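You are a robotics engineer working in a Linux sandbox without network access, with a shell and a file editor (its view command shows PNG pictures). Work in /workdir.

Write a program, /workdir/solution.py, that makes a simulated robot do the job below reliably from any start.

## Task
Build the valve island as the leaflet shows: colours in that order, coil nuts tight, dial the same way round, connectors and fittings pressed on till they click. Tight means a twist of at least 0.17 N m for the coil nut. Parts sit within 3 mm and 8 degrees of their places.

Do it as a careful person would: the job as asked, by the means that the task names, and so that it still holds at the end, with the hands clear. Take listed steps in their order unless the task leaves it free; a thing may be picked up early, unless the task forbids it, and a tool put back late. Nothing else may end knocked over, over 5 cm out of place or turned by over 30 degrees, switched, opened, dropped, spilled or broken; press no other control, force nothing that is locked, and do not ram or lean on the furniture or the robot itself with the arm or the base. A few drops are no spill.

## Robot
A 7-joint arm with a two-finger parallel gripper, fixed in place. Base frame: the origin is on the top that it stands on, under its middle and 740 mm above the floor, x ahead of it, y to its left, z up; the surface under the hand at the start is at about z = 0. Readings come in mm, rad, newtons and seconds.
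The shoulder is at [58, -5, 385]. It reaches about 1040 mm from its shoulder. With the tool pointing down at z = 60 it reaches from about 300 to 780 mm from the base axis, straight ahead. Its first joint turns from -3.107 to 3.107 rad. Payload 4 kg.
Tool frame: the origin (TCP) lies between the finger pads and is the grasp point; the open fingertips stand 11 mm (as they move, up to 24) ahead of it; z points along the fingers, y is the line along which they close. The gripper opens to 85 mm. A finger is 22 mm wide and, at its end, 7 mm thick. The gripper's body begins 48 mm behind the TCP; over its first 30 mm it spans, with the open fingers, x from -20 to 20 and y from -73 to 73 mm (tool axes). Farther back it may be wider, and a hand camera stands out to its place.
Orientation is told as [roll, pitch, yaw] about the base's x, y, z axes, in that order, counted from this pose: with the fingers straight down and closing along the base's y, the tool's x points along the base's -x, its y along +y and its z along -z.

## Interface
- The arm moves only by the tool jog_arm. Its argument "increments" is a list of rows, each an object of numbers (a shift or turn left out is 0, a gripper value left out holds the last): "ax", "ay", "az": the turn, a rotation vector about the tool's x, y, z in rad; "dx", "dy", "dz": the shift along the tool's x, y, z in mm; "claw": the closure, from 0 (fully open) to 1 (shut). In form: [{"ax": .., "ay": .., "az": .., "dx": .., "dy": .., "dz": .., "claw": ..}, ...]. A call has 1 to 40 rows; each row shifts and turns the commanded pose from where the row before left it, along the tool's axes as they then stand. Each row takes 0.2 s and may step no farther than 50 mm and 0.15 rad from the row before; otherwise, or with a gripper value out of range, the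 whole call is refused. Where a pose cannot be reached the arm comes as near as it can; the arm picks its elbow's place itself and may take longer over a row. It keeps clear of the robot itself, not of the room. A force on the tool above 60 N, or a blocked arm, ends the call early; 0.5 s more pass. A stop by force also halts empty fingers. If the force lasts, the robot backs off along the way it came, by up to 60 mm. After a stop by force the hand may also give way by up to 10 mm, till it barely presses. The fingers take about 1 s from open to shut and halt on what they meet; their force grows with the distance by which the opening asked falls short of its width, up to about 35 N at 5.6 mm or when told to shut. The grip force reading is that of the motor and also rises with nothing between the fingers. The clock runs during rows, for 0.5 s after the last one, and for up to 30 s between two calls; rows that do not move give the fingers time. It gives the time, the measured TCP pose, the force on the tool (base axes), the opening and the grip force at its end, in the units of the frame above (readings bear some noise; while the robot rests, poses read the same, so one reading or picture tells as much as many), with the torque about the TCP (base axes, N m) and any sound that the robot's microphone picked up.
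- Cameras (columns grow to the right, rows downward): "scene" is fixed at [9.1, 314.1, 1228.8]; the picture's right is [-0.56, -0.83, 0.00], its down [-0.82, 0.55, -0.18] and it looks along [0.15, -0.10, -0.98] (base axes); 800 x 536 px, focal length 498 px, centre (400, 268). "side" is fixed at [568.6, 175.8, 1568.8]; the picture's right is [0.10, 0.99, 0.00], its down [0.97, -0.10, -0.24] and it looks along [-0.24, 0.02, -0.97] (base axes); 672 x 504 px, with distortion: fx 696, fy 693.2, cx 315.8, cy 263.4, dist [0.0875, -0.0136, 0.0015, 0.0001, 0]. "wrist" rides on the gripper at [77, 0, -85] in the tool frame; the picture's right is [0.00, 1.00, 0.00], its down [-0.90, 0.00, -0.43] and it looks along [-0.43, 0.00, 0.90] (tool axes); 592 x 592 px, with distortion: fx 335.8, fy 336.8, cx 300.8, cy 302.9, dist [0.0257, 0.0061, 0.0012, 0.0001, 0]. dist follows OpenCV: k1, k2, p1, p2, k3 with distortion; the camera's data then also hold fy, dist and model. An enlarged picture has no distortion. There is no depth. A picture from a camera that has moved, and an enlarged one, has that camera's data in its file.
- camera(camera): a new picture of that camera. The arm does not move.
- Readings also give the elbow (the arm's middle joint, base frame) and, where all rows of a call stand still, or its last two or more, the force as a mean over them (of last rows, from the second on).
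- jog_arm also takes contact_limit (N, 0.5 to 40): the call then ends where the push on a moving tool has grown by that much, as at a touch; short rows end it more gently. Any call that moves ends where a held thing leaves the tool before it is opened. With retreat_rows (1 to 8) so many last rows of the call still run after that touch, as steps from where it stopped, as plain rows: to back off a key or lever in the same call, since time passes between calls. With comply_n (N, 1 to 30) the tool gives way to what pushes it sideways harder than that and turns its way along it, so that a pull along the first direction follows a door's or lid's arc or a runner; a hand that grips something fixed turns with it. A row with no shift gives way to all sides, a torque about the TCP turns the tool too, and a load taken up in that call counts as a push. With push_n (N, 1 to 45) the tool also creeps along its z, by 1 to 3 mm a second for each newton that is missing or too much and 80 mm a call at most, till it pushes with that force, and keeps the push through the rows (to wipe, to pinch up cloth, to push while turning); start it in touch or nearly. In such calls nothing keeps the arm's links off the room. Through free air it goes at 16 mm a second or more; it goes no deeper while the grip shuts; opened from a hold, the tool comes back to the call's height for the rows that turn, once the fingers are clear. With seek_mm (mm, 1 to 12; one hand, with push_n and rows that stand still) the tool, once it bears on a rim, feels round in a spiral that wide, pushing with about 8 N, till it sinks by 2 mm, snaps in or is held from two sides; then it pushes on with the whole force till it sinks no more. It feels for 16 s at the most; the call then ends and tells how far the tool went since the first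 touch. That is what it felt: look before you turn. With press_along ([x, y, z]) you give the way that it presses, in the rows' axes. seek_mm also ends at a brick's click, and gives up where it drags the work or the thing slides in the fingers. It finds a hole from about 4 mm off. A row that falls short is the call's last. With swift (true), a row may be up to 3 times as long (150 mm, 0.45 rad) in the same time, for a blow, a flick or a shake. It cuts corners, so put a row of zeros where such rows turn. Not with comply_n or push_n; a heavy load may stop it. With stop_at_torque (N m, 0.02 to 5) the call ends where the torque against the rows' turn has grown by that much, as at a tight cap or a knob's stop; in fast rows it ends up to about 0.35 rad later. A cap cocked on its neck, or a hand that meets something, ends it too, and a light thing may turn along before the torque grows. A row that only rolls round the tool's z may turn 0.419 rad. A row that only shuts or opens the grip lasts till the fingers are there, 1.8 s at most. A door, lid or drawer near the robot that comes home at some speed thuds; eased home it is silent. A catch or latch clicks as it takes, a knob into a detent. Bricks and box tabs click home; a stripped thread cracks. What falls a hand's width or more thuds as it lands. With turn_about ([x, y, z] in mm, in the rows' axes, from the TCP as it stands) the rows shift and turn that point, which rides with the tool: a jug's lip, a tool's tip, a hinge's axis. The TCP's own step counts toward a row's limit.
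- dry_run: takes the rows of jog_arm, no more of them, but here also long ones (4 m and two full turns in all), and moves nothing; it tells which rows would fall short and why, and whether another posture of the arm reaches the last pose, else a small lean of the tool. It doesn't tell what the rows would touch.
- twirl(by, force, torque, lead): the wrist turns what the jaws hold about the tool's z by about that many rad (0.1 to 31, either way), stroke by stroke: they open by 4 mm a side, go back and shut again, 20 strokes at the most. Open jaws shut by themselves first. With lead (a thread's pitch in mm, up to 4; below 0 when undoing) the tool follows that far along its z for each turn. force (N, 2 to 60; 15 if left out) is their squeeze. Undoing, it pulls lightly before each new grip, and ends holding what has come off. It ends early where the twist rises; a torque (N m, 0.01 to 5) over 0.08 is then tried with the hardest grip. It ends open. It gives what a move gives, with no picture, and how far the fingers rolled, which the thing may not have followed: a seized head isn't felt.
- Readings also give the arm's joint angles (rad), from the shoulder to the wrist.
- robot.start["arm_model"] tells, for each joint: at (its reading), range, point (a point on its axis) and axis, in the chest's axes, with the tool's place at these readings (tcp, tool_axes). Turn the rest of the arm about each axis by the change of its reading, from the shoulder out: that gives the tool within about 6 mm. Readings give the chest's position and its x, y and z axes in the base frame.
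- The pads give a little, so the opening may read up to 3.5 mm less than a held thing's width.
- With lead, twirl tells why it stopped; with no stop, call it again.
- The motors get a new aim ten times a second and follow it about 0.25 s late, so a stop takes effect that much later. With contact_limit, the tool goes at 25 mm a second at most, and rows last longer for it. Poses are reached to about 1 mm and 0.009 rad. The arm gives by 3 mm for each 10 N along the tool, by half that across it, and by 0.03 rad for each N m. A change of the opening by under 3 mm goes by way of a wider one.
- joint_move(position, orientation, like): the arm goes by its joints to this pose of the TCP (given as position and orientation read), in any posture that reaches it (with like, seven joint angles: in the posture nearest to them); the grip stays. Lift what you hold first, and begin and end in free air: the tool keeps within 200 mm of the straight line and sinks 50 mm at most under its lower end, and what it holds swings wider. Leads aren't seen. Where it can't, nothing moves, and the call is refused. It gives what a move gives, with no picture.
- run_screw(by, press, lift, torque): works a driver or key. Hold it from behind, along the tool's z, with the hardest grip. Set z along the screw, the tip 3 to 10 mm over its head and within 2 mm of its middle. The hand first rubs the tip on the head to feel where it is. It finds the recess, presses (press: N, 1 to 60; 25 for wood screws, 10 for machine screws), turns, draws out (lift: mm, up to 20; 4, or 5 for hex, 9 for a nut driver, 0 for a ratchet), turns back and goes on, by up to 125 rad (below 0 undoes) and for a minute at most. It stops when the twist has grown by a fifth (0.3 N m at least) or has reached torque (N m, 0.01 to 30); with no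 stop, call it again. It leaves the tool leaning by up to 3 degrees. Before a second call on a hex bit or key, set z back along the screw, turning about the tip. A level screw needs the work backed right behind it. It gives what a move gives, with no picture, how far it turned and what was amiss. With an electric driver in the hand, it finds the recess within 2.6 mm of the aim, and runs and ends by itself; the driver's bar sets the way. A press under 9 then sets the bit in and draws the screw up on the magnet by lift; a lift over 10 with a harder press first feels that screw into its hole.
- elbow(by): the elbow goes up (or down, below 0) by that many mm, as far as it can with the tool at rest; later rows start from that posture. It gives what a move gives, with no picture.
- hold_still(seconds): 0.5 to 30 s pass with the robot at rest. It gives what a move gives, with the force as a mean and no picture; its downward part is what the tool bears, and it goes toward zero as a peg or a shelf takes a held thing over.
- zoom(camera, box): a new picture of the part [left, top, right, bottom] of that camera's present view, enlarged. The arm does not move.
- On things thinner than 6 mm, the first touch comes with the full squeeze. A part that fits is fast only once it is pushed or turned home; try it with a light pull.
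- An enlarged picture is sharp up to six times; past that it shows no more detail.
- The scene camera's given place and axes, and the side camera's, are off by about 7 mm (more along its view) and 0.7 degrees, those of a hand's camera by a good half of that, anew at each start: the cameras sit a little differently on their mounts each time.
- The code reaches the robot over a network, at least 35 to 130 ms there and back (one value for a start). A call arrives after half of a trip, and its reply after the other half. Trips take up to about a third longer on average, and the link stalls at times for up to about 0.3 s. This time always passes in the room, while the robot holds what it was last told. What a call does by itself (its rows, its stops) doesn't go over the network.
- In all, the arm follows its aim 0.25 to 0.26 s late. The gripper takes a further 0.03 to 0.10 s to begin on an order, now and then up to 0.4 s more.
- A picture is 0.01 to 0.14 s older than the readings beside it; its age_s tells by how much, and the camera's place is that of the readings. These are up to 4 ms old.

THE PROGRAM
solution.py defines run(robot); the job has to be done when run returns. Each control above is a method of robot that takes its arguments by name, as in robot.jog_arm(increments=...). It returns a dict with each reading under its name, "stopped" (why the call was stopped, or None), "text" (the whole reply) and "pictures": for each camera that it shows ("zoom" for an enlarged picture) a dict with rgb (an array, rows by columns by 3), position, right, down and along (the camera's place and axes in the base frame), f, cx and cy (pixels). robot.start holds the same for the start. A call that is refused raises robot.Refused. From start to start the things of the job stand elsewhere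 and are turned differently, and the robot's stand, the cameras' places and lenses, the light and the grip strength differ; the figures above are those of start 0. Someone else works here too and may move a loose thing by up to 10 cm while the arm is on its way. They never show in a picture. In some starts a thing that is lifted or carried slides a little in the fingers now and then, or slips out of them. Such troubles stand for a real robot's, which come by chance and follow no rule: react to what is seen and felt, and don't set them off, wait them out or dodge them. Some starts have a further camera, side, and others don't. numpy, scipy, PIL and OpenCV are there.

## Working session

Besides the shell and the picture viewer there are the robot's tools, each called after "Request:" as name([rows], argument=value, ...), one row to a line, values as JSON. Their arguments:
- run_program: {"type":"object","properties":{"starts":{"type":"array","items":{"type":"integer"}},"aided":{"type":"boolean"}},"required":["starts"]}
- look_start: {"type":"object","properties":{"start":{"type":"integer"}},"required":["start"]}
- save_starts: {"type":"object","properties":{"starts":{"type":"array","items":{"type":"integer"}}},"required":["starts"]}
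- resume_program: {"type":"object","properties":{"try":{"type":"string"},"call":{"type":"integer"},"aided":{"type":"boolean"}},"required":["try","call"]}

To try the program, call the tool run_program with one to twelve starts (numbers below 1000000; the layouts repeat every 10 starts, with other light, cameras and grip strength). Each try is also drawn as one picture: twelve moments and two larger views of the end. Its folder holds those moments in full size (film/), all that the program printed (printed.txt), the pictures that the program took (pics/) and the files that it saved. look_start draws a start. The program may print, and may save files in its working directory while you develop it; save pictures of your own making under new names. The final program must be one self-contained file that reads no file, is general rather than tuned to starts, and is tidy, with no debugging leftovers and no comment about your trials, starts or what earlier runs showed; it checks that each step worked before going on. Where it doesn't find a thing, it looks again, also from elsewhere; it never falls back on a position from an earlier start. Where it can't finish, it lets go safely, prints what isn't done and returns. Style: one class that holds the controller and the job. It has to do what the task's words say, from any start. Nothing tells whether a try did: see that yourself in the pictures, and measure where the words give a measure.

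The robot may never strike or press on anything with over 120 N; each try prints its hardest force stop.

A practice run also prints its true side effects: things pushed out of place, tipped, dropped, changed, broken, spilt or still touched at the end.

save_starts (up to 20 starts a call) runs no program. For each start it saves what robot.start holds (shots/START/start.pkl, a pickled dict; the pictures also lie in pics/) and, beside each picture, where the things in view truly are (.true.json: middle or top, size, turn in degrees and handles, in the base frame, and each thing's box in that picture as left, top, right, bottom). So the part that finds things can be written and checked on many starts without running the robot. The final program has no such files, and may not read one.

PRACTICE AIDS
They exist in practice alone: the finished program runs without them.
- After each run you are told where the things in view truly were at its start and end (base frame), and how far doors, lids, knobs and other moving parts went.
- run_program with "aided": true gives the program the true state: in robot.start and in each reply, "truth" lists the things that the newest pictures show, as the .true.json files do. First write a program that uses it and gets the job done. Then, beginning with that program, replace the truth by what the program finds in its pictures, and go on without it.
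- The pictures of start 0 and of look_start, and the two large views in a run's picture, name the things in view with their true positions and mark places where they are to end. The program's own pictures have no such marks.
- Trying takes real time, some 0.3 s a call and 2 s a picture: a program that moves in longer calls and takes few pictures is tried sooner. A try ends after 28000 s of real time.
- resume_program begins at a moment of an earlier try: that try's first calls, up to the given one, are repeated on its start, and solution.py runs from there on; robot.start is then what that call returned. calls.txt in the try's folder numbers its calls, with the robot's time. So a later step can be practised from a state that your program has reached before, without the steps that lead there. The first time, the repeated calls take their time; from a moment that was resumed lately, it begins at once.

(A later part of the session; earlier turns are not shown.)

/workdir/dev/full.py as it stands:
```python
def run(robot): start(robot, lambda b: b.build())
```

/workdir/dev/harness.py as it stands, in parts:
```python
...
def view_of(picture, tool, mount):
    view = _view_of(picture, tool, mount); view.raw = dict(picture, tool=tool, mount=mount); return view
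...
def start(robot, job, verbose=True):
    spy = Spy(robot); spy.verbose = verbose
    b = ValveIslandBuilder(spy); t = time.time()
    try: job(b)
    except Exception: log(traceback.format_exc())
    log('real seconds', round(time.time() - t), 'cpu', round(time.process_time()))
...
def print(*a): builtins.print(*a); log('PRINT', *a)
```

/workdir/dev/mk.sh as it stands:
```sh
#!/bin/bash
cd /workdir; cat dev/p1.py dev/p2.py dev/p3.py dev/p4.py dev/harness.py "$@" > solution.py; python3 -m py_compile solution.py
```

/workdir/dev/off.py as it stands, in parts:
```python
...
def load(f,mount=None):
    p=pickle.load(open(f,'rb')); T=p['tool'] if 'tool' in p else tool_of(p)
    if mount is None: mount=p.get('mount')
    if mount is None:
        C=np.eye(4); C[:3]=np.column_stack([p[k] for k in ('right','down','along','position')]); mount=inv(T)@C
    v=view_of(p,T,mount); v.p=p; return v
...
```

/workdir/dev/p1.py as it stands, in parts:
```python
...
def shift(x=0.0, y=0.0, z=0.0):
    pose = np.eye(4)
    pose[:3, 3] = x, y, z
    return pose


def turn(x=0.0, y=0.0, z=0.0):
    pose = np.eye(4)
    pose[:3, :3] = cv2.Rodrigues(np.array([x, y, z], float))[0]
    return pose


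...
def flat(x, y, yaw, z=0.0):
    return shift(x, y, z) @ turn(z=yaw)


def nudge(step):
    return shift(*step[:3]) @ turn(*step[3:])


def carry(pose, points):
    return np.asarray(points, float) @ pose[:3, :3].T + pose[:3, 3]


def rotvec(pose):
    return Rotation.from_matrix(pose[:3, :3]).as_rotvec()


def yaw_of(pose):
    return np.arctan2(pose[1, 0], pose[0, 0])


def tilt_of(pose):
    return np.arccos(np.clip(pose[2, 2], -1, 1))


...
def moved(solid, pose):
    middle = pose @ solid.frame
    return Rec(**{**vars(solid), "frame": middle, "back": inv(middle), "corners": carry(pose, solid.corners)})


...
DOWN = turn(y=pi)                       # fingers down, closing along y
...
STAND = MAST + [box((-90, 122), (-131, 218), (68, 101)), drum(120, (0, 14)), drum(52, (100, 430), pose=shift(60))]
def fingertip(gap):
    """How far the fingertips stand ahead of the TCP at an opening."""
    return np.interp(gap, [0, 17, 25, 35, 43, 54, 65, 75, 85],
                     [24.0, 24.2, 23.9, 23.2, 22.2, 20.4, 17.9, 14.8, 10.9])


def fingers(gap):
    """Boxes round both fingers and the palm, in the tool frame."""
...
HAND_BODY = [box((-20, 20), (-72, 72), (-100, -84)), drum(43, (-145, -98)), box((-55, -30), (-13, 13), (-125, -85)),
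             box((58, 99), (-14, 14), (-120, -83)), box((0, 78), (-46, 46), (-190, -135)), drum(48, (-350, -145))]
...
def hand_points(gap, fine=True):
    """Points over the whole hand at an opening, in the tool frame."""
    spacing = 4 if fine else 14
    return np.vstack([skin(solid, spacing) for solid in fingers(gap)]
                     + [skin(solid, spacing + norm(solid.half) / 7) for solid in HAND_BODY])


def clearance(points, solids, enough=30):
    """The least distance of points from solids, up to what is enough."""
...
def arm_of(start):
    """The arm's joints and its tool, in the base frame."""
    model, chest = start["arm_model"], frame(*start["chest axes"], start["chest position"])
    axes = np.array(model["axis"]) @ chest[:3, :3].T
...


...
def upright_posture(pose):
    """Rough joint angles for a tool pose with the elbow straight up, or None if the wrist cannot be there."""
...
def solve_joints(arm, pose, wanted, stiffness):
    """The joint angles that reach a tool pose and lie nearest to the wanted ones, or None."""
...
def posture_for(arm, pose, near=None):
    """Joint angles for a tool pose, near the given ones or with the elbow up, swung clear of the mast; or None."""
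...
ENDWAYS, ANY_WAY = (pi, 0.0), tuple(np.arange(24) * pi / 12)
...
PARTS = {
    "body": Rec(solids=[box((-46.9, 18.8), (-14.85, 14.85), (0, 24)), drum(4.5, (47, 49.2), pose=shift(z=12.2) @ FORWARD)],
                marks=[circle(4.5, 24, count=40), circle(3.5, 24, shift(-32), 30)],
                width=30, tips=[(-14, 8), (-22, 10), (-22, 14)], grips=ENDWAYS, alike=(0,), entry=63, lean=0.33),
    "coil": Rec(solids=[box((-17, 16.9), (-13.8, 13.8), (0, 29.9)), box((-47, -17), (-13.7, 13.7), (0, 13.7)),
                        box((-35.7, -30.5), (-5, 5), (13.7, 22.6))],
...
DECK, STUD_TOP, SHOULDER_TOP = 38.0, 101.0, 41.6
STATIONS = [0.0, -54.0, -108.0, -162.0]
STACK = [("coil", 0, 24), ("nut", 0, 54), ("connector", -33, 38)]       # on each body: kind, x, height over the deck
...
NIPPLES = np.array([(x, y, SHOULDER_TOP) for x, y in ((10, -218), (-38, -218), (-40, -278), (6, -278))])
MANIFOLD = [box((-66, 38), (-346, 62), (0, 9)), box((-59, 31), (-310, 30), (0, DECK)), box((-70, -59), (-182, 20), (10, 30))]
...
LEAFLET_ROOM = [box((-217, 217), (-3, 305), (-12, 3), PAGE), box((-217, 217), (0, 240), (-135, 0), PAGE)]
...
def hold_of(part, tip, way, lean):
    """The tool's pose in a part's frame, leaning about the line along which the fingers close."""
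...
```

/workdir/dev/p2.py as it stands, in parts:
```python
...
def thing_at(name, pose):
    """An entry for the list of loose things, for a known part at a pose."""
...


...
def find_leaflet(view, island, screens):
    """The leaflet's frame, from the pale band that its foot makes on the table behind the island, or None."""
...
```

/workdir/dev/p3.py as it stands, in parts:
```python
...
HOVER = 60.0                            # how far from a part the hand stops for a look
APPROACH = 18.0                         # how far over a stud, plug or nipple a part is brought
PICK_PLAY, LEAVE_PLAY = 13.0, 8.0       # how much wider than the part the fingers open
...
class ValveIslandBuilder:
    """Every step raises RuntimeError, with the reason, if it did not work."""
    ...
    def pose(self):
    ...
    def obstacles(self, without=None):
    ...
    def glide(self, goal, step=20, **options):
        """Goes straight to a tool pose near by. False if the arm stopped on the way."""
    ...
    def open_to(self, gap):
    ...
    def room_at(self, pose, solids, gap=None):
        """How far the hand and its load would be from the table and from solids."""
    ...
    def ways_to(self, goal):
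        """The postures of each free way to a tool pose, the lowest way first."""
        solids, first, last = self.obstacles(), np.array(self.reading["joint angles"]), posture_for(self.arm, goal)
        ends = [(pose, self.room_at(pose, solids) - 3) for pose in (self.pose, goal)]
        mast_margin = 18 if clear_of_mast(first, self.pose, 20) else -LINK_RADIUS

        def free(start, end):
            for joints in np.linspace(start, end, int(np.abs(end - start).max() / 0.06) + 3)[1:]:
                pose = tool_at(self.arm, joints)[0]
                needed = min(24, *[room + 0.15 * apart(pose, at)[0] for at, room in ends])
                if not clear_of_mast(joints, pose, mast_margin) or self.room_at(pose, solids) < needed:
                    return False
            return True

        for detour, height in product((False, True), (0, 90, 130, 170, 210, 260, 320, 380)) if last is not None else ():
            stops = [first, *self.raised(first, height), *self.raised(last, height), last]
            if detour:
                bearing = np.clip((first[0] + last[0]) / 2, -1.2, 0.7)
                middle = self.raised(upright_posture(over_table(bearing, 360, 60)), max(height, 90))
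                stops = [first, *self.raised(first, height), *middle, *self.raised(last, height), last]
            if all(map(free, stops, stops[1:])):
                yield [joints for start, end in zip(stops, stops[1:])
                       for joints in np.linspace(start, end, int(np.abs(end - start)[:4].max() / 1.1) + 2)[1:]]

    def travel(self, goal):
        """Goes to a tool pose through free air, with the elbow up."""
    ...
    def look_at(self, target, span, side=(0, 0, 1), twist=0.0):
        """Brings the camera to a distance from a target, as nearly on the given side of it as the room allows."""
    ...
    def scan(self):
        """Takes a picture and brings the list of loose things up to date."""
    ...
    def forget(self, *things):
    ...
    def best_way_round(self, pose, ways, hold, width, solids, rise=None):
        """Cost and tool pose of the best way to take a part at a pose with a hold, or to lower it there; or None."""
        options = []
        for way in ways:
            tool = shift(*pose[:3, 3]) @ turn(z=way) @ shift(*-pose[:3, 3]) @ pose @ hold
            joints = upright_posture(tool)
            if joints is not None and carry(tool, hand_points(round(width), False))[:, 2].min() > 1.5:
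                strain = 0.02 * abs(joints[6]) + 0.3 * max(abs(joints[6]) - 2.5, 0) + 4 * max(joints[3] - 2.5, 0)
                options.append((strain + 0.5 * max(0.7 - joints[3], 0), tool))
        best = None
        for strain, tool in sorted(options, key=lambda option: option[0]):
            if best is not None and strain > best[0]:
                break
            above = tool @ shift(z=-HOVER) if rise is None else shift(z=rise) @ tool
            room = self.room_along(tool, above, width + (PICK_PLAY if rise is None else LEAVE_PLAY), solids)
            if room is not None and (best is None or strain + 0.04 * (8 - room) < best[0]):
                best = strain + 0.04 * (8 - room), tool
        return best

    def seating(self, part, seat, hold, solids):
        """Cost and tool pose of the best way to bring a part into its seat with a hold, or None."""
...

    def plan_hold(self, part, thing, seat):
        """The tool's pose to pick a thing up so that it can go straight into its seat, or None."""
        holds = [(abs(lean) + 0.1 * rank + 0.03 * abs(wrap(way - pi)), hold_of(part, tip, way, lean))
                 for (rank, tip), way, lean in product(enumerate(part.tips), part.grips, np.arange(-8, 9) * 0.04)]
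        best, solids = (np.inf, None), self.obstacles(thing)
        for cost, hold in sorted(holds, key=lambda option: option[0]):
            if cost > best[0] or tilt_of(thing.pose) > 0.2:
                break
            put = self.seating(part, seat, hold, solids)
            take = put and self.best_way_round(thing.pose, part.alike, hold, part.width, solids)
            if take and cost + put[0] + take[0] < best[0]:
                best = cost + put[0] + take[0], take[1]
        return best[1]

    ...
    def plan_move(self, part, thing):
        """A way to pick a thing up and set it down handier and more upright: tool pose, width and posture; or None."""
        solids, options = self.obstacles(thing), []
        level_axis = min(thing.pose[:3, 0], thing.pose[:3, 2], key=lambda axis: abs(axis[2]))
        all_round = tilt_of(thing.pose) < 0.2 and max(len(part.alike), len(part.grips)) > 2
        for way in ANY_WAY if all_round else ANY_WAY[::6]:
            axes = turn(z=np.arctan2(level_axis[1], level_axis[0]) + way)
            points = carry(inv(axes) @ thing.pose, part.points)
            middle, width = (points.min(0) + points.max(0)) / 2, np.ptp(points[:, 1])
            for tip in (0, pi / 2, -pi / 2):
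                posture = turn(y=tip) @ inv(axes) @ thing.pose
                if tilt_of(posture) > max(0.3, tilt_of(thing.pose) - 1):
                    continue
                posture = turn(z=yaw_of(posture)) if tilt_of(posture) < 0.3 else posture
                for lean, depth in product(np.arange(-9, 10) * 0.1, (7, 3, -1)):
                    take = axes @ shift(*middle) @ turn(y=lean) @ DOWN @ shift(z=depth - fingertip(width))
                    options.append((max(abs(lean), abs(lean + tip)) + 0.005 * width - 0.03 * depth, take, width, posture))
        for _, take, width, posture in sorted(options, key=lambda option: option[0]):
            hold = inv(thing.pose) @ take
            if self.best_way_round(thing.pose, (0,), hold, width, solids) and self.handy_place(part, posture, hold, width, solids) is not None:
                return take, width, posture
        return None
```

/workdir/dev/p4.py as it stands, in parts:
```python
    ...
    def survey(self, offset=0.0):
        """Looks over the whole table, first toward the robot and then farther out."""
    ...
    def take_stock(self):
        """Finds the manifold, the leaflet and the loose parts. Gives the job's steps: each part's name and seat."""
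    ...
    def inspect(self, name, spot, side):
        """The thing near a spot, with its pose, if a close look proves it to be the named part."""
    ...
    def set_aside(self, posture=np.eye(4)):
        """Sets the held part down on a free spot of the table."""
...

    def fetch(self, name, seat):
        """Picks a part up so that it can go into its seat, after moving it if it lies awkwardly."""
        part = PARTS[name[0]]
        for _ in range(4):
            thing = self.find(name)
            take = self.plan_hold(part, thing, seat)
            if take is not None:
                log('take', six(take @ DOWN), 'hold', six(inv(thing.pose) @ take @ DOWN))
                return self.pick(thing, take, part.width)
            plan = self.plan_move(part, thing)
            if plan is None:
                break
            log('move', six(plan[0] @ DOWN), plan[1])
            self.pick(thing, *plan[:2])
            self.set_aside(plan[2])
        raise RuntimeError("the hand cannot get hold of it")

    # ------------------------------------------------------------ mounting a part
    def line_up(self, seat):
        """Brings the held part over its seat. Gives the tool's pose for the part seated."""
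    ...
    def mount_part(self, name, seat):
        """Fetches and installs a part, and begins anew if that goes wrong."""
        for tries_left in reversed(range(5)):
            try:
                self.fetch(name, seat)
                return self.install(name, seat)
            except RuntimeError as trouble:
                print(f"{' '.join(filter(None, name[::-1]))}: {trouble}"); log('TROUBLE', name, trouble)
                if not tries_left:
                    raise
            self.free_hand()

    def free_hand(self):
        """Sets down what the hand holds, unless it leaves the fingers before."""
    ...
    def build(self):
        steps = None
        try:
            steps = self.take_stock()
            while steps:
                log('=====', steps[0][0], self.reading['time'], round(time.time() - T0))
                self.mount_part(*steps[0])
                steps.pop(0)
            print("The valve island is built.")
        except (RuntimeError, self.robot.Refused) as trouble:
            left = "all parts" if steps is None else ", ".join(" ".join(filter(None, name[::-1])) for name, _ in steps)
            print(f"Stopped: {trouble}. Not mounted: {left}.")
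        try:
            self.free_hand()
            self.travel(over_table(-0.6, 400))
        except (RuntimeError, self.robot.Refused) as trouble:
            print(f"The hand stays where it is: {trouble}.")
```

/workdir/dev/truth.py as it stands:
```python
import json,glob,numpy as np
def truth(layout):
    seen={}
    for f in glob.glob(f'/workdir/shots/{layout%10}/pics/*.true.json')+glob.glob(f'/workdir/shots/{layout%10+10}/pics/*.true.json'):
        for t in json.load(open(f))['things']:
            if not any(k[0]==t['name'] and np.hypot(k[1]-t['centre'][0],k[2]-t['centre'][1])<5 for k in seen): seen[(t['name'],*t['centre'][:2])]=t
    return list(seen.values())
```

```bash
cd /workdir; cat > dev/mock.py <<'EOF'
import sys,pickle,glob,time
sys.path.insert(0,'/workdir/dev')
exec(''.join(open(f'/workdir/dev/p{i}.py').read() for i in (1,2,3,4)))
from truth import truth
np.set_printoptions(precision=2, suppress=True, linewidth=220)
def six(T): return np.r_[T[:3, 3], np.degrees(rotvec(T))]
def log(*a): pass
def note(*a): pass
ISLAND_Y=[310,210,310,10,210,160,110,310,210,310]
class Mock:
    class Refused(Exception): pass
    def __init__(s,L):
        s.start=pickle.load(open(f'/workdir/shots/{L}/start.pkl','rb')); s.arm=arm_of(s.start)
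        s.q=np.array(s.start['joint angles']); s.gap=85.; s.t=0; s.moves=0
        s.T=shift(*s.start['position']); s.T[:3,:3]=Rotation.from_euler('xyz',s.start['orientation']).as_matrix(); s.T=s.T@DOWN
    def read(s):
        return {'position':s.T[:3,3].tolist(),'orientation':Rotation.from_matrix((s.T@DOWN)[:3,:3]).as_euler('xyz').tolist(),'finger_gap':s.gap,'joint angles':s.q.tolist(),'stopped':None,'text':'','time':s.t,'force':[0,0,0]}
    def joint_move(s,position,orientation,like):
        s.T=shift(*position); s.T[:3,:3]=Rotation.from_euler('xyz',orientation).as_matrix(); s.T=s.T@DOWN
        s.t+=np.abs(np.array(like)-s.q).max()/0.29+1; s.q=np.array(like); s.moves+=1; return s.read()
    def hold_still(s,seconds): s.t+=seconds; return s.read()
    def jog_arm(s,increments,**k):
        for r in increments:
            s.T=s.T@nudge([r.get(k,0) for k in ('dx','dy','dz','ax','ay','az')]); s.t+=0.2
            if 'claw' in r: s.gap=85*(1-r['claw'])
        q=solve_joints(s.arm,s.T,s.q,[0.6,0.2,1.2,0.2,1,0.2,0.4])
        if q is None: print('   !! glide unreachable')
        else: s.q=q
        return s.read()
def tool_of(p):
    T=shift(*p['tcp']); T[:3,:3]=Rotation.from_euler('xyz',p['ori']).as_matrix(); return T@DOWN
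def fittings_of(L,b):
    for f in sorted(glob.glob(f'/workdir/runs/009_start2{L}/s?.pkl')):
        p=pickle.load(open(f,'rb')); T=tool_of(p)
        C=np.eye(4); C[:3]=np.column_stack([p[k] for k in ('right','down','along','position')])
        v=view_of(p,T,inv(T)@C); b.picture=lambda v=v:v
        b.robot.T=T; b.reading=b.robot.read(); b.scan()
    return b.things
def world(L):
    b=ValveIslandBuilder(Mock(L)); b.island=flat(302,ISLAND_Y[L],0)
    leaf=pickle.load(open('/workdir/dev/leaflets.pkl','rb'))[L]
    b.leaflet=leaf
    b.fixtures=STAND+[moved(s,leaf) for s in LEAFLET_ROOM]+[moved(s,b.island) for s in MANIFOLD]
    T=b.robot.T; seen=fittings_of(L,b); b.robot.T=T; b.reading=b.robot.read()
    things=[]
    for t in truth(L):
        kind={'valve body':'body','solenoid coil':'coil','coil nut':'nut','coil connector':'connector'}.get(t['name'])
        if kind: things.append(thing_at((kind,'red' if kind=='body' else None),flat(*t['centre'][:2],np.radians(t['yaw']+90))@shift(-PARTS[kind].middle[0])))
    for t in seen:
        if t.name[0] in ('silencer','cap','gauge') and t.unlike[t.name]<3: things.append(thing_at(t.name,flat(*t.spot[:2],1.0)))
    b.things=things
    return b
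EOF
cat > /tmp/lf.py <<'EOF'
exec(open('/workdir/dev/off.py').read())
IY=[310,210,310,10,210,160,110,310,210,310]
out=[]
for L in range(10):
    run=f'/workdir/runs/016_start3{L}'
    v=load(f'{run}/page.pkl'); isl=flat(302,IY[L],0)
    scr=[moved(s,v.tool) for s in fingers(85)+HAND_BODY[:1]]+STAND+[moved(s,isl) for s in MANIFOLD]
    lf=find_leaflet(v,isl,scr); out.append(lf); print(L,lf[:3,3],np.degrees(yaw_of(lf)))
pickle.dump(out,open('/workdir/dev/leaflets.pkl','wb'))
EOF
python3 /tmp/lf.py
cat > /tmp/t1.py <<'EOF'
exec(open('/workdir/dev/mock.py').read())
for L in range(10):
    b=world(L); print(L,len(b.things),[(t.name[0],*np.round(t.spot[:2]).astype(int).tolist()) for t in b.things[16:]], b.on_table.sum())
EOF
python3 /tmp/t1.py
```

```text
0 [488.43 163.76   0.  ] -2.7388208587207954
1 [486.76  51.48   0.  ] 2.770582696800194
2 [450.18 155.79   0.  ] 0.5320328385220523
3 [ 476.27 -128.81    0.  ] -0.4776258621716031
4 [462.84 107.58   0.  ] -1.1100199491219789
5 [487.41 -43.7    0.  ] 2.2874467682374164
6 [ 485.  -137.9    0. ] 1.9659909102235729
7 [496.32 161.93   0.  ] -0.6412907100893138
8 [486.31  74.01   0.  ] 1.9824102558481616
9 [452.71 142.6    0.  ] 2.3786909577573003
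0 21 [('silencer', 500, -303), ('silencer', 496, -231), ('cap', 355, -131), ('gauge', 178, -87), ('gauge', -126, 51)] 98
1 20 [('silencer', 376, -91), ('silencer', 393, 6), ('cap', 389, -409), ('gauge', 286, -408)] 99
2 20 [('gauge', 398, -104), ('silencer', 404, 14), ('cap', 217, -87), ('silencer', 445, -396)] 86
3 22 [('gauge', 101, 619), ('silencer', 315, -525), ('gauge', 360, -436), ('silencer', 154, -356), ('cap', 404, 70), ('cap', 57, -484)] 95
4 20 [('gauge', 523, -162), ('silencer', 389, -485), ('cap', 225, -301), ('silencer', 118, -234)] 93
5 22 [('cap', 338, 387), ('silencer', 392, -134), ('silencer', 399, -92), ('cap', 572, -308), ('gauge', 246, -328), ('gauge', -129, 39)] 102
6 20 [('silencer', 396, -140), ('gauge', 302, -557), ('silencer', 372, -292), ('cap', 298, -304)] 103
7 21 [('silencer', 387, 120), ('cap', 567, -215), ('gauge', 398, 17), ('silencer', 367, -62), ('gauge', -130, 45)] 100
8 22 [('gauge', 448, -227), ('silencer', 449, 10), ('silencer', 516, -395), ('cap', 219, -340), ('silencer', 424, -238), ('gauge', -127, 51)] 97
9 19 [('cap', 468, -369), ('silencer', 467, -313), ('silencer', 149, -253)] 89
```

```bash
cd /workdir; cat > dev/tplan.py <<'EOF'
exec(open('/workdir/dev/mock.py').read())
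def steps_of(b):
    steps=[(("body","red"),shift(0,y,DECK)) for y in STATIONS]
    steps+=[((kind,None),shift(x,y,DECK+z)) for kind,x,z in STACK for y in STATIONS]
    steps+=[((k,None),shift(*n)) for k,n in zip(('silencer','silencer','cap','gauge'),NIPPLES)]
    return [(n,b.island@s) for n,s in steps]
def main(L):
    b=world(L); b.things=[t for t in b.things if t.spot[0]>-50]; r=b.robot
    b.scan=lambda:None; b.check_hold=lambda:True; b.check_load=lambda:None
    b.confirm=lambda part,pose,within:pose
    b.glide(shift(z=50)@b.aim); t0=time.process_time()
    b.survey(); print(L,'survey moves',r.moves,'t',round(r.t),'cpu',round(time.process_time()-t0,1))
    for name,seat in steps_of(b):
        part=PARTS[name[0]]; c=[t for t in b.things if t.name==name]
        if not c: print(L,name,'none'); continue
        thing=min(c,key=lambda t:norm(t.spot-b.pose[:3,3])); t0=time.process_time(); m0=r.moves; s0=r.t; msg=''
        try:
            for n in range(3):
                b.look_at(thing.spot,230); eye=(b.pose@b.mount)[:3,3]-thing.spot; slant=np.arccos(eye[2]/norm(eye))
                if slant>0.1: msg+=f' slant {slant:.2f}'
                take=b.plan_hold(part,thing,seat); width=part.width; plan=None
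                if take is None:
                    plan=b.plan_move(part,thing)
                    if plan is None: raise RuntimeError('NO HOLD')
                    take,width,posture=plan; msg+=f' MOVE tilt {tilt_of(take@DOWN):.2f} w {width:.0f}'
                b.open_to(width+PICK_PLAY); b.travel(take@shift(z=-HOVER)); b.glide(take); b.open_to(width)
                b.forget(thing); b.load=Rec(name=name,part=part,width=width,held=inv(b.pose)@thing.pose); b.glide(take@shift(z=-HOVER))
                if plan is None: break
                b.set_aside(posture); thing=b.things[-1]; thing=b.things[-1]=thing_at(name,flat(*thing.pose[:2,3],yaw_of(thing.pose))); msg+=f' to {thing.spot[:2].round()}'
            if tilt_of(take@DOWN)>0.01: msg+=f' lean {tilt_of(take@DOWN):.2f}'
            goal=b.line_up(seat); b.glide(goal); q=r.q.copy()
            b.load=None; b.open_to(part.width+LEAVE_PLAY); b.glide(shift(z=50)@b.aim)
            b.fixtures+=[moved(s,seat) for s in part.solids]
            if abs(q[6])>1.5 or q[3]>2.5: msg+=f' q {q.round(2)}'
        except RuntimeError as e:
            msg+=' FAIL '+str(e); b.load=None; b.forget(thing)
        cpu=time.process_time()-t0
        if msg or cpu>5: print(L,name[0],thing.spot[:2].round(),'moves',r.moves-m0,'t',round(r.t-s0),'cpu',round(cpu,1),msg,flush=True)
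    print(L,'total moves',r.moves,'t',round(r.t),flush=True)
for L in map(int,sys.argv[1:]): main(L)
EOF
(timeout 560 python3 dev/tplan.py 0 1 2 3 4 > /tmp/a.txt 2>&1 &) ; timeout 560 python3 dev/tplan.py 5 6 7 8 9 > /tmp/b.txt 2>&1; sleep 5; cat /tmp/a.txt /tmp/b.txt | cut -c1-170
```

```text
0 survey moves 12 t 48 cpu 0.5
0 body [174. 583.] moves 5 t 29 cpu 1.4  lean 0.08
0 body [373. 524.] moves 7 t 23 cpu 1.2  lean 0.04
0 body [519. 460.] moves 8 t 29 cpu 1.1  lean 0.08
0 body [306. 654.] moves 9 t 30 cpu 1.3  lean 0.04 q [ 0.64  0.75  0.04  2.5   0.02 -0.13  2.51]
5 survey moves 11 t 47 cpu 0.6
5 body [111. 525.] moves 5 t 20 cpu 0.8  lean 0.08 q [ 0.75  0.75  0.09  2.51  0.06 -0.18 -0.74]
5 body [443. 257.] moves 7 t 28 cpu 1.1  q [ 0.44  0.75 -0.    2.53  0.   -0.14 -0.44]
Traceback (most recent call last):
  File "/workdir/dev/tplan.py", line 40, in <module>
    for L in map(int,sys.argv[1:]): main(L)
                                    ~~~~^^^
  File "/workdir/dev/tplan.py", line 31, in main
    goal=b.line_up(seat); b.glide(goal); q=r.q.copy()
  File "<string>", line 1168, in line_up
AttributeError: 'NoneType' object has no attribute 'part'
```

```bash
cd /workdir; sleep 200; cat /tmp/a.txt | cut -c1-170; pgrep -f tplan
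```

```text
0 survey moves 12 t 48 cpu 0.5
0 body [174. 583.] moves 5 t 29 cpu 1.4  lean 0.08
0 body [373. 524.] moves 7 t 23 cpu 1.2  lean 0.04
0 body [519. 460.] moves 8 t 29 cpu 1.1  lean 0.08
0 body [306. 654.] moves 9 t 30 cpu 1.3  lean 0.04 q [ 0.64  0.75  0.04  2.5   0.02 -0.13  2.51]
0 coil [271. 498.] moves 12 t 60 cpu 2.8  MOVE tilt 0.30 w 28 to [271. 498.] q [ 0.55  0.65 -0.    2.41  0.    0.07  2.58]
0 connector [245. 490.] moves 11 t 54 cpu 3.9  MOVE tilt 0.30 w 30 to [245. 490.]
0 connector [ 157. -175.] moves 8 t 30 cpu 1.9  lean 0.20 q [ 1.15  0.64  0.27  2.52  0.01 -0.12 -0.95]
0 connector [ 161. -351.] moves 14 t 63 cpu 2.4  MOVE tilt 0.20 w 22 to [ 161. -351.] q [ 0.61  0.61 -0.    2.48  0.    0.05  2.53]
0 silencer [ 500. -303.] moves 8 t 27 cpu 2.8  lean 0.12
0 cap [ 355. -131.] moves 7 t 30 cpu 0.7  lean 0.16
0 gauge [178. -87.] moves 5 t 33 cpu 8.3  lean 0.32
0 total moves 170 t 702
1 survey moves 12 t 47 cpu 0.5
1 body [133. 429.] moves 5 t 29 cpu 1.3  lean 0.08
1 body [413. 178.] moves 7 t 26 cpu 1.5  lean 0.04 q [ 0.67  0.74  0.04  2.48  0.02 -0.12  2.48]
1 body [373. 597.] moves 8 t 32 cpu 0.7  lean 0.04
Traceback (most recent call last):
  File "/workdir/dev/tplan.py", line 40, in <module>
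    for L in map(int,sys.argv[1:]): main(L)
                                    ~~~~^^^
  File "/workdir/dev/tplan.py", line 31, in main
    goal=b.line_up(seat); b.glide(goal); q=r.q.copy()
  File "<string>", line 1168, in line_up
AttributeError: 'NoneType' object has no attribute 'part'
```

```bash
cd /workdir; cat > /tmp/t2.py <<'EOF'
exec(open('/workdir/dev/mock.py').read())
b=world(1); b.things=[]
part=PARTS['body']
for IY in (210,160,110,10):
  b.island=flat(302,IY,0); b.fixtures=STAND+[moved(s,b.island) for s in MANIFOLD]
  for y in STATIONS:
    seat=b.island@shift(0,y,DECK); out=[]
    for tip in part.tips:
      for way in part.grips:
        row=''
        for lean in np.arange(-8,9)*0.04:
            hold=hold_of(part,tip,way,lean); tool=seat@hold
            if upright_posture(tool) is None or upright_posture(shift(z=81)@tool) is None: row+='u'
            elif posture_for(b.arm,tool) is None or posture_for(b.arm,shift(z=81)@tool) is None: row+='p'
            elif b.seating(part,seat,hold,b.obstacles()) is None: row+='c'
            else: row+='+'
        out.append(row)
    print(IY+y,*out)
    b.fixtures+=[moved(s,seat) for s in part.solids]
EOF
python3 /tmp/t2.py
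```

```text
210.0 ccccccccccc+++++p p+++++ccccccccccc ccccccc+++++++++u u+++++++++ccccccc ccccccc+++++++++u u+++++++++ccccccc
156.0 cccccccccccpuuuuu uuuuupccccccccccc ccccccc++++uuuuuu uuuuuu++++ccccccc ccccccc++++uuuuuu uuuuuu++++ccccccc
102.0 cccccccccuuuuuuuu uuuuuuuuccccccccc ccccccc+uuuuuuuuu uuuuuuuuu+ccccccc ccccccc+uuuuuuuuu uuuuuuuuu+ccccccc
48.0 ccccccccuuuuuuuuu uuuuuuuuucccppppp cccccccuuuuuuuuuu uuuuuuuuuucccpppp cccccccuuuuuuuuuu uuuuuuuuuucccpppp
160.0 ccccccccccc+uuuuu uuuuu+ccccccccccc ccccccc++++uuuuuu uuuuuu++++ccccccc ccccccc++++uuuuuu uuuuuu++++ccccccc
106.0 cccccccccuuuuuuuu uuuuuuuuccccccccc ccccccc++uuuuuuuu uuuuuuuu++ccccccc ccccccc++uuuuuuuu uuuuuuuu++ccccccc
52.0 ccccccccuuuuuuuuu uuuuuuuuucccccppp cccccccuuuuuuuuuu uuuuuuuuuuccccppp cccccccuuuuuuuuuu uuuuuuuuuuccccppp
-2.0 cccccccuuuuuuuuuu uuuuuuuuuuppppppp cccccccuuuuuuuuuu uuuuuuuuuuppppppp cccccccuuuuuuuuuu uuuuuuuuuuppppppp
110.0 cccccccccuuuuuuuu uuuuuuuuccccccccc ccccccc++uuuuuuuu uuuuuuuu++ccccccc ccccccc++uuuuuuuu uuuuuuuu++ccccccc
56.0 ccccccccuuuuuuuuu uuuuuuuuuccccccpp cccccccuuuuuuuuuu uuuuuuuuuuccccccp cccccccuuuuuuuuuu uuuuuuuuuucccccpp
2.0 cccccccuuuuuuuuuu uuuuuuuuuuppppppp cccccccuuuuuuuuuu uuuuuuuuuuppppppp cccccccuuuuuuuuuu uuuuuuuuuuppppppp
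-52.0 ccccccccuuuuuuuuu uuuuuuuuucccccppp cccccccuuuuuuuuuu uuuuuuuuuuccccppp cccccccuuuuuuuuuu uuuuuuuuuuccccppp
10.0 cccccccuuuuuuuuuu uuuuuuuuuuppppppp cccccccuuuuuuuuuu uuuuuuuuuuppppppp cccccccuuuuuuuuuu uuuuuuuuuuppppppp
-44.0 ccccccccuuuuuuuuu uuuuuuuuuccpppppp cccccccuuuuuuuuuu uuuuuuuuuucpppppp cccccccuuuuuuuuuu uuuuuuuuuucpppppp
-98.0 cccccccccuuuuuuuu uuuuuuuuccccccccc ccccccc+uuuuuuuuu uuuuuuuuu+ccccccc ccccccc+uuuuuuuuu uuuuuuuuu+ccccccc
-152.0 cccccccccccuuuuuu uuuuuuccccccccccc ccccccc++++uuuuuu uuuuuu++++ccccccc ccccccc++++uuuuuu uuuuuu++++ccccccc
```

```bash
cd /workdir; cat > /tmp/t2.py <<'EOF'
exec(open('/workdir/dev/mock.py').read())
b=world(1); b.things=[]
TIPS={'body':[(-22,10),(-28,10),(-34,10)],'coil':[(-5,10),(-2,16),(-8,16)],'nut':[(0,2.5),(0,5)],'connector':[(0,7),(0,12)],'silencer':[(0,3),(0,7)],'cap':[(0,8),(0,13)],'gauge':[(0,13),(0,17)]}
for IY in (110,210,310):
  b.island=flat(302,IY,0); b.fixtures=STAND+[moved(s,b.island) for s in MANIFOLD]
  steps=[("body",shift(0,y,DECK)) for y in STATIONS]+[(kind,shift(x,y,DECK+z)) for kind,x,z in STACK for y in STATIONS]+[(k,shift(*n)) for k,n in zip(('silencer','silencer','cap','gauge'),NIPPLES)]
  for kind,seat in steps:
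    part=PARTS[kind]; seat=b.island@seat; out=[]
    if IY==110 or (kind in('silencer','cap','gauge')):
      for tip in TIPS[kind]:
        row=''
        for lean in np.arange(-8,9)*0.04:
            ways=[pi] if kind!='gauge' else ANY_WAY
            holds=[hold_of(part,tip,w,lean) for w in ways]
            tools=[seat@h for h in holds]; rise=max(part.entry+APPROACH,50)
            n=sum(b.seating(part,seat,h,b.obstacles()) is not None for h in holds)
            if n: row+='+' if kind!='gauge' else '0123456789abcdefghijklmnop'[n]
            elif all(upright_posture(t) is None or upright_posture(shift(z=rise)@t) is None for t in tools): row+='u'
            else: row+='c'
        out.append(row)
      print(kind[:6].ljust(6),f'{seat[1,3]:5.0f}',*out)
    b.fixtures+=[moved(s,seat) for s in part.solids]
EOF
python3 /tmp/t2.py
```

```text
body     110 ccccccc++uuuuuuuu cccc++++uuuuuuuuu cccc++++uuuuuuuuu
body      56 cccccccuuuuuuuuuu cccc+++uuuuuuuuuu cccc++uuuuuuuuuuu
body       2 cccccccuuuuuuuuuu cccc++uuuuuuuuuuu cccc++uuuuuuuuuuu
body     -52 cccccccuuuuuuuuuu cccc+++uuuuuuuuuu cccc++uuuuuuuuuuu
coil     110 ++++++++++uuuuuuu ++++++++++uuuuuuu ++++++++++uuuuuuu
coil      56 +++++++++uuuuuuuu +++++++++uuuuuuuu ++++++++uuuuuuuuu
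coil       2 ++++++++uuuuuuuuu ++++++++uuuuuuuuu ++++++++uuuuuuuuu
coil     -52 ++++++++cuuuuuuuu +++++++++uuuuuuuu ++++++++uuuuuuuuu
nut      110 cccccccc+ccuuuuuu cccccccc+ccuuuuuu
nut       56 cccccccc+uuuuuuuu cccccccc+uuuuuuuu
nut        2 cccccccc+uuuuuuuu cccccccc+uuuuuuuu
nut      -52 cccccccc+uuuuuuuu cccccccc+uuuuuuuu
connec   110 ++++++++uuuuuuuuu ++++++++uuuuuuuuu
connec    56 +++++++uuuuuuuuuu +++++++uuuuuuuuuu
connec     2 ++++++uuuuuuuuuuu ++++++uuuuuuuuuuu
connec   -52 ++++++cuuuuuuuuuu ++++++cuuuuuuuuuu
silenc  -108 +++++++++++++++++ +++++++++++++++++
silenc  -108 +++++++uuu+++++++ +++++++uuu+++++++
cap     -168 +++++++++++++++++ +++++++++++++++++
gauge   -168 cccehhhhhhhggcaaa fffgjjhhhhhiieddd
silenc    -8 +++++++++++++++++ +++++++++++++++++
silenc    -8 ++++ccuuuuuuu++++ +++++cuuuuuu+++++
cap      -68 ++++++uuuuu++++++ ++++++uuuuu++++++
gauge    -68 8889aabhhga999888 bbbbccbhhgabbbbbb
silenc    92 +++++++++++++++++ +++++++++++++++++
silenc    92 +++++++uuu+++++++ +++++++uuu+++++++
cap       32 ++++++uuuuuu+++++ ++++++uuuuuu+++++
gauge     32 9999999ag87777777 bbbbbb9ag87999999
```

```bash
cd /workdir; sed -i 's/tips=\[(-14, 8), (-22, 10), (-22, 14)\]/tips=[(-22, 10), (-28, 10), (-33, 10)]/' dev/p1.py
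python3 - <<'EOF'
s=open('/workdir/dev/tplan.py').read()
s=s.replace("            if tilt_of(take@DOWN)>0.01:","            if plan is not None: raise RuntimeError('STILL NO HOLD')\n            if tilt_of(take@DOWN)>0.13:").replace("msg=''","msg=''; at=thing.spot[:2].round()").replace("name[0],thing.spot[:2].round()","name[0],at").replace("if abs(q[6])>1.5 or q[3]>2.5","if abs(q[6])>2.6 or q[3]>2.515")
open('/workdir/dev/tplan.py','w').write(s)
EOF
timeout 560 python3 dev/tplan.py 0 1 2 3 4 > /tmp/a.txt 2>&1 & timeout 560 python3 dev/tplan.py 5 6 7 8 9 > /tmp/b.txt 2>&1; wait; cat /tmp/a.txt /tmp/b.txt | grep -v survey | cut -c1-150
```

```text
0 coil [424. 684.] moves 12 t 60 cpu 2.9  MOVE tilt 0.30 w 28 to [271. 498.]
0 connector [178. 146.] moves 11 t 54 cpu 4.1  MOVE tilt 0.30 w 30 to [245. 490.]
0 connector [ 157. -175.] moves 8 t 30 cpu 2.1  lean 0.20 q [ 1.15  0.64  0.27  2.52  0.01 -0.12 -0.95]
0 connector [  68. -192.] moves 14 t 63 cpu 2.8  MOVE tilt 0.20 w 22 to [ 161. -351.]
0 cap [ 355. -131.] moves 7 t 30 cpu 0.5  lean 0.16
0 gauge [178. -87.] moves 5 t 33 cpu 8.6  lean 0.32
0 total moves 170 t 702
1 silencer [376. -91.] moves 8 t 32 cpu 3.1  lean 0.24
1 total moves 153 t 597
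2 coil [559. 639.] moves 9 t 39 cpu 1.8  lean 0.32
2 nut [ 250. -146.] moves 10 t 52 cpu 2.9  MOVE tilt 0.10 w 22 to [ 276. -337.]
2 connector [145. -33.] moves 15 t 72 cpu 3.6  slant 0.15 MOVE tilt 0.60 w 30 to [ 251. -309.]
2 cap [217. -87.] moves 7 t 35 cpu 0.5  lean 0.20
2 total moves 176 t 737
3 coil [192.  71.] moves 13 t 85 cpu 2.0  MOVE tilt 0.30 w 64 to [365. 175.]
3 nut [ 421. -223.] moves 7 t 20 cpu 2.0  q [ 0.04  0.56 -0.    2.52  0.    0.06 -0.04]
3 total moves 152 t 653
4 silencer [ 389. -485.] moves 7 t 26 cpu 2.9  lean 0.24
4 gauge [ 523. -162.] moves 1 t 3 cpu 11.3  FAIL there is no free way for the arm
4 total moves 151 t 595
5 body [443. 257.] moves 7 t 28 cpu 1.2  q [ 0.44  0.75 -0.    2.53  0.   -0.14 -0.44]
5 coil [370.  75.] moves 15 t 62 cpu 2.4  MOVE tilt 0.00 w 64 to [482. 322.]
5 nut [ 209. -127.] moves 16 t 78 cpu 3.8  MOVE tilt 0.20 w 23 to [190. 336.]
5 nut [ 325. -459.] moves 6 t 21 cpu 1.5  q [-0.01  0.56 -0.    2.52  0.    0.06  0.01]
5 silencer [ 392. -134.] moves 8 t 26 cpu 2.3  lean 0.16
5 total moves 171 t 672
6 body [155. 518.] moves 5 t 30 cpu 1.2  q [ 0.46  0.75  0.    2.52  0.   -0.13 -0.46]
6 body [407.  92.] moves 8 t 33 cpu 0.9  q [ 0.2   0.75 -0.03  2.52 -0.02 -0.05 -0.2 ]
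6 coil [406. -20.] moves 7 t 32 cpu 1.4  q [ 0.43  0.65 -0.    2.47  0.    0.02  2.71]
6 coil [ 91. 242.] moves 8 t 38 cpu 1.4  lean 0.32
6 nut [ 153. -183.] moves 11 t 52 cpu 2.9  MOVE tilt 0.20 w 22 to [ 205. -373.]
6 nut [ 120. -390.] moves 8 t 29 cpu 2.0  q [ 0.    0.56  0.    2.52  0.    0.06 -0.  ]
6 connector [ 415. -358.] moves 6 t 25 cpu 1.7  q [ 0.43  0.61 -0.03  2.51 -0.    0.06  2.69]
6 connector [ 514. -409.] moves 13 t 50 cpu 2.2  MOVE tilt 0.00 w 30 to [ 274. -434.]
6 total moves 162 t 672
7 body [159. 249.] moves 14 t 73 cpu 4.6  MOVE tilt 0.00 w 68 to [309. 441.]
7 nut [ 278. -103.] moves 11 t 53 cpu 3.2  MOVE tilt 0.10 w 22 to [ 190. -336.]
7 nut [ 567. -105.] moves 13 t 51 cpu 4.2  MOVE tilt 0.10 w 22 to [ 394. -344.]
7 cap [ 567. -215.] moves 8 t 27 cpu 0.8  lean 0.16
7 total moves 169 t 673
8 connector [  43. -171.] moves 14 t 59 cpu 3.1  MOVE tilt 0.40 w 30 to [ 184. -468.]
8 silencer [ 424. -238.] moves 5 t 23 cpu 4.0  lean 0.24
8 total moves 151 t 577
9 connector [179. 148.] moves 2 t 14 cpu 2.6  FAIL NO HOLD
9 ('connector', None) none
9 cap [ 468. -369.] moves 9 t 26 cpu 0.7  lean 0.16
9 total moves 139 t 557
```

```bash
cd /workdir; cat > /tmp/t3.py <<'EOF'
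exec(open('/workdir/dev/mock.py').read())
def steps_of(b):
    steps=[(("body","red"),shift(0,y,DECK)) for y in STATIONS]
    steps+=[((kind,None),shift(x,y,DECK+z)) for kind,x,z in STACK for y in STATIONS]
    steps+=[((k,None),shift(*n)) for k,n in zip(('silencer','silencer','cap','gauge'),NIPPLES)]
    return [(n,b.island@s) for n,s in steps]
b=world(4); st=steps_of(b)
for n,s in st[:-1]: b.fixtures+=[moved(x,s) for x in PARTS[n[0]].solids]
b.things=[t for t in b.things if t.name[0]=='gauge']; thing=b.things[0]; part=PARTS['gauge']
b.glide(shift(z=50)@b.aim); b.look_at(thing.spot,230); print(six(b.pose@DOWN),b.robot.q)
take=b.plan_hold(part,thing,st[-1][1]); print(six(take@DOWN), posture_for(b.arm,take))
b.open_to(51); h=take@shift(z=-HOVER); print(b.room_at(h,b.obstacles()), b.room_at(b.pose,b.obstacles()), six(b.leaflet))
for z in (0,20,40,80,120,200): print(z,b.room_at(shift(z=z)@h,b.obstacles()))
b=world(9); st=steps_of(b)
print([(t.name[0],t.spot[:2].round(),np.degrees(yaw_of(t.pose)).round()) for t in b.things if norm(t.spot[:2]-(179,148))<150])
EOF
python3 /tmp/t3.py
```

```text
[ 491.06 -162.95  134.87   39.72    0.01 -175.48] [-0.74  0.69 -0.33  2.21  0.09 -0.13  0.43]
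[ 523.09 -162.18   39.83    0.     -0.    102.3 ] [-0.34  0.96 -0.    1.7   0.    0.49 -1.02]
15.390637980857889 23.426625253179438 [462.84 107.58   0.     0.     0.    -1.11]
0 15.390637980857889
20 15.390637980857889
40 15.390637980857889
80 16.19094562780897
120 22.74269412418771
200 30
[('connector', array([179., 148.]), np.float64(-38.0))]
```

View /workdir/shots/9/pics/000_scene.png

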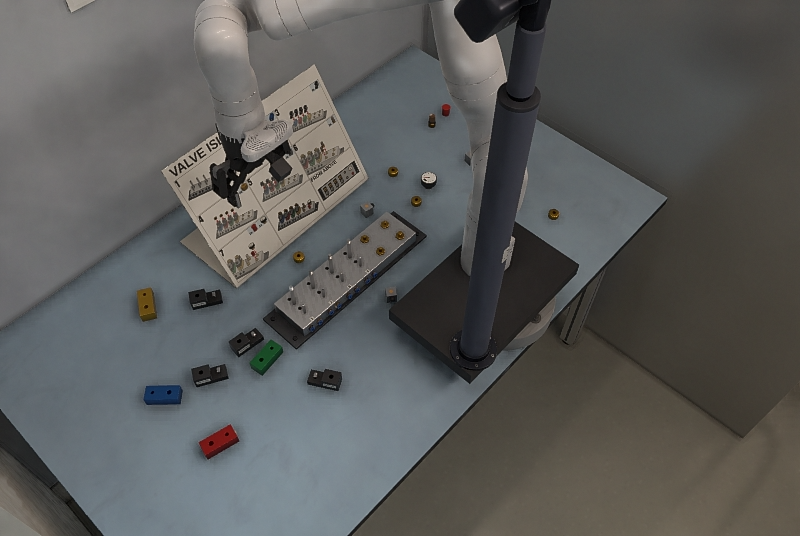

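```bash
cd /workdir; cat > /tmp/t3.py <<'EOF'
exec(open('/workdir/dev/mock.py').read())
def steps_of(b):
    steps=[(("body","red"),shift(0,y,DECK)) for y in STATIONS]
    steps+=[((kind,None),shift(x,y,DECK+z)) for kind,x,z in STACK for y in STATIONS]
    return [(n,b.island@s) for n,s in steps]
b=world(9); st=steps_of(b); part=PARTS['connector']
thing=[t for t in b.things if norm(t.spot[:2]-(179,148))<10][0]; b.things=[]
base=list(b.fixtures); stack=[moved(x,s) for n,s in st[:12] for x in PARTS[n[0]].solids]
for way in ANY_WAY[::6]:
    axes=turn(z=yaw_of(thing.pose)+way); points=carry(inv(axes)@thing.pose,part.points)
    middle,width=(points.min(0)+points.max(0))/2,np.ptp(points[:,1])
    for depth in (7,-1):
      row=[]
      for lean in np.arange(-9,10)*0.1:
        take=axes@shift(*middle)@turn(y=lean)@DOWN@shift(z=depth-fingertip(width))
        poses=[take@shift(z=-d) for d in (0,15,30,45,60)]
        if any(posture_for(b.arm,p) is None for p in poses): continue
        pts=np.vstack([carry(p,hand_points(round(width+13))) for p in poses])
        row.append(f'{lean:.1f}:{clearance(pts,STAND):.0f}/{clearance(pts,base[len(STAND):]):.0f}/{clearance(pts,stack):.0f}')
      print(round(np.degrees(way)),round(width),depth,*row)
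EOF
python3 /tmp/t3.py
```

```text
0 22 7 -0.9:-16/29/30 -0.8:-16/28/30 -0.7:-16/28/30 -0.6:-16/28/30 0.5:24/8/-2 0.6:29/5/-7 0.7:30/-1/-7 0.8:30/-3/-11 0.9:30/-8/-12
0 22 -1 -0.9:-16/30/30 -0.8:-16/30/30 -0.7:-16/30/30 -0.6:-16/30/30 -0.5:-16/30/30 0.5:27/10/-2 0.6:30/6/-6 0.7:30/-1/-7 0.8:30/-2/-11 0.9:30/-4/-11
90 30 7
90 30 -1
180 22 7 -0.9:30/-18/-12 -0.8:30/-18/-11 -0.7:30/-12/-7 -0.6:29/2/-7 -0.5:24/8/-2
180 22 -1 -0.9:30/-18/-11 -0.8:30/-17/-11 -0.7:30/-6/-7 -0.6:30/6/-6 -0.5:27/10/-2
270 30 7 -0.9:24/-19/-14 -0.8:21/-17/-12 -0.7:17/-13/-11 -0.6:14/-1/-11 -0.5:10/-1/-9 -0.4:7/7/-6 -0.3:3/11/-1 -0.2:-1/14/4
270 30 -1 -0.9:27/-18/-12 -0.8:24/-17/-12 -0.7:20/-7/-10 -0.6:16/-1/-10 -0.5:13/-1/-7 -0.4:9/8/-4 -0.3:4/16/0 -0.2:-0/18/5
```

```bash
cd /workdir; python3 - <<'EOF'
s=open('dev/p3.py').read()
s=s.replace("""        def free(start, end):
""","""        def free(start, end, margin):
""").replace("needed = min(24, *[room","needed = min(margin, *[room")
s=s.replace("""        for detour, height in product((False, True), (0, 90, 130, 170, 210, 260, 320, 380)) if last is not None else ():
""","""        heights = (0, 90, 130, 170, 210, 260, 320, 380) if last is not None else ()
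        for margin, detour, height in product((24, 9), (False, True), heights):
""").replace("if all(map(free, stops, stops[1:])):","if all(free(start, end, margin) for start, end in zip(stops, stops[1:])):")
s=s.replace("4 * max(joints[3] - 2.5, 0)","10 * max(joints[3] - 2.49, 0)")
s=s.replace("""    def plan_hold(self, part, thing, seat):
""","""    def plan_hold(self, part, thing, seat, later=()):
""").replace("""            take = put and self.best_way_round(thing.pose, part.alike, hold, part.width, solids)""","""            take = put and self.best_way_round(thing.pose, part.alike, hold, part.width, [*solids, *later])""")
s=s.replace("product(np.arange(-9, 10) * 0.1, (7, 3, -1))","product(np.arange(-18, 19) * 0.05, (7, 3, -1))")
open('dev/p3.py','w').write(s)
s=open('dev/p4.py').read()
s=s.replace("""            plan = self.plan_move(part, thing)
            if plan is None:
                break
            log('move', six(plan[0] @ DOWN), plan[1])
            self.pick(thing, *plan[:2])
            self.set_aside(plan[2])
        raise RuntimeError("the hand cannot get hold of it")
""","""            self.move_aside(thing)
        raise RuntimeError("the hand cannot get hold of it")

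    def make_room(self, steps):
        \"\"\"Moves away the parts that the hand could no longer pick up once the island has grown beside them.\"\"\"
        finished, seats = [moved(solid, seat) for name, seat in steps for solid in PARTS[name[0]].solids], dict(steps)
        for seen in [thing for thing in self.things if clearance(thing.spot[None] + [0, 0, 50], finished, 100) < 100]:
            try:
                thing = self.inspect(seen.name, seen.spot, (0, 0, 1))
                if thing is not None and self.plan_hold(PARTS[thing.name[0]], thing, seats[thing.name], finished) is None:
                    self.move_aside(thing)
            except RuntimeError as trouble:
                print(f"{title(seen.name)}: {trouble}")
                self.free_hand()
""")
s=s.replace("""    def fetch(self, name, seat):""","""    def move_aside(self, thing):
        plan = self.plan_move(PARTS[thing.name[0]], thing)
        if plan is None:
            raise RuntimeError("the hand cannot get at it")
        take, width, posture = plan
        log('move', six(take @ DOWN), width)
        self.pick(thing, take, width)
        self.set_aside(posture)

    def fetch(self, name, seat):""")
s=s.replace("""print(f"{' '.join(filter(None, name[::-1]))}: {trouble}"); log('TROUBLE', name, trouble)""","""print(f"{title(name)}: {trouble}")""")
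s=s.replace("""", ".join(" ".join(filter(None, name[::-1])) for name, _ in steps)""","""", ".join(title(name) for name, _ in steps)""")
s=s.replace("""            steps = self.take_stock()
""","""            steps = self.take_stock()
            self.make_room(steps)
""")
open('dev/p4.py','w').write(s)
s=open('dev/p1.py').read()
s+='''

def title(name):
    kind, colour = name
    return f"{colour} {kind}" if colour else kind
'''
open('dev/p1.py','w').write(s)
s=open('dev/tplan.py').read()
s=s.replace("    for name,seat in steps_of(b):\n","""    def inspect(name,spot,side):
        b.look_at(spot,230); t=min(b.things,key=lambda t:norm(t.spot-spot)); return t
    def pick(thing,take,width):
        b.open_to(width+PICK_PLAY); b.travel(take@shift(z=-HOVER)); b.glide(take); b.open_to(width); print(L,'room:',thing.name[0],thing.spot[:2].round(),f'{tilt_of(take@DOWN):.2f}')
        b.forget(thing); b.load=Rec(name=thing.name,part=PARTS[thing.name[0]],width=width,held=inv(b.pose)@thing.pose); b.glide(take@shift(z=-HOVER))
    b.inspect=inspect; b.pick=pick; t0=time.process_time(); b.make_room(steps_of(b)); print(L,'made room',r.moves,round(time.process_time()-t0))
    for name,seat in steps_of(b):
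""")
open('dev/tplan.py','w').write(s)
EOF
timeout 560 python3 dev/tplan.py 0 1 2 3 4 > /tmp/a.txt 2>&1 & timeout 560 python3 dev/tplan.py 5 6 7 8 9 > /tmp/b.txt 2>&1; wait; cat /tmp/a.txt /tmp/b.txt | grep -E "room|FAIL|MOVE|Err|annot|none" | cut -c1-150
```

```text
0 room: connector [178. 146.] 0.30
0 made room 17 2
0 coil [424. 684.] moves 11 t 59 cpu 2.7  MOVE tilt 0.25 w 28 to [271. 498.]
0 connector [  68. -192.] moves 14 t 63 cpu 3.1  MOVE tilt 0.20 w 22 to [ 161. -351.]
1 made room 17 4
2 room: connector [378. 108.] 0.00
2 made room 21 4
2 nut [ 250. -146.] moves 10 t 53 cpu 3.0  MOVE tilt 0.05 w 22 to [ 167. -385.]
2 connector [145. -33.] moves 14 t 67 cpu 3.2  slant 0.15 MOVE tilt 0.60 w 30 to [ 152. -352.]
3 room: coil [192.  71.] 0.30
cap: the hand cannot get at it
3 made room 25 16
4 made room 19 3
5 room: coil [370.  75.] 0.00
5 room: nut [ 209. -127.] 0.15
5 made room 31 9
5 nut [ 156. -347.] moves 11 t 56 cpu 2.9  MOVE tilt 0.00 w 22 to [ 156. -347.]
6 room: nut [ 153. -183.] 0.15
6 made room 24 5
6 nut [ 205. -373.] moves 10 t 45 cpu 2.7  MOVE tilt 0.00 w 22 to [ 205. -373.]
6 connector [ 514. -409.] moves 13 t 50 cpu 2.4  MOVE tilt 0.00 w 30 to [ 274. -434.] lean 0.16
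7 room: body [159. 249.] 0.00
7 made room 29 7
7 nut [ 278. -103.] moves 11 t 54 cpu 2.7  MOVE tilt 0.05 w 22 to [ 190. -336.]
7 nut [ 567. -105.] moves 13 t 51 cpu 4.2  MOVE tilt 0.10 w 22 to [ 394. -344.]
8 made room 14 1
8 connector [  43. -171.] moves 14 t 59 cpu 2.4  MOVE tilt 0.35 w 30 to [ 184. -468.]
9 room: connector [179. 148.] 0.30
9 room: connector [383.   9.] 0.00
9 made room 30 5
9 ('connector', None) none
```

```bash
cd /workdir; dev/mk.sh dev/full.py && echo ok
```

```text
ok
```

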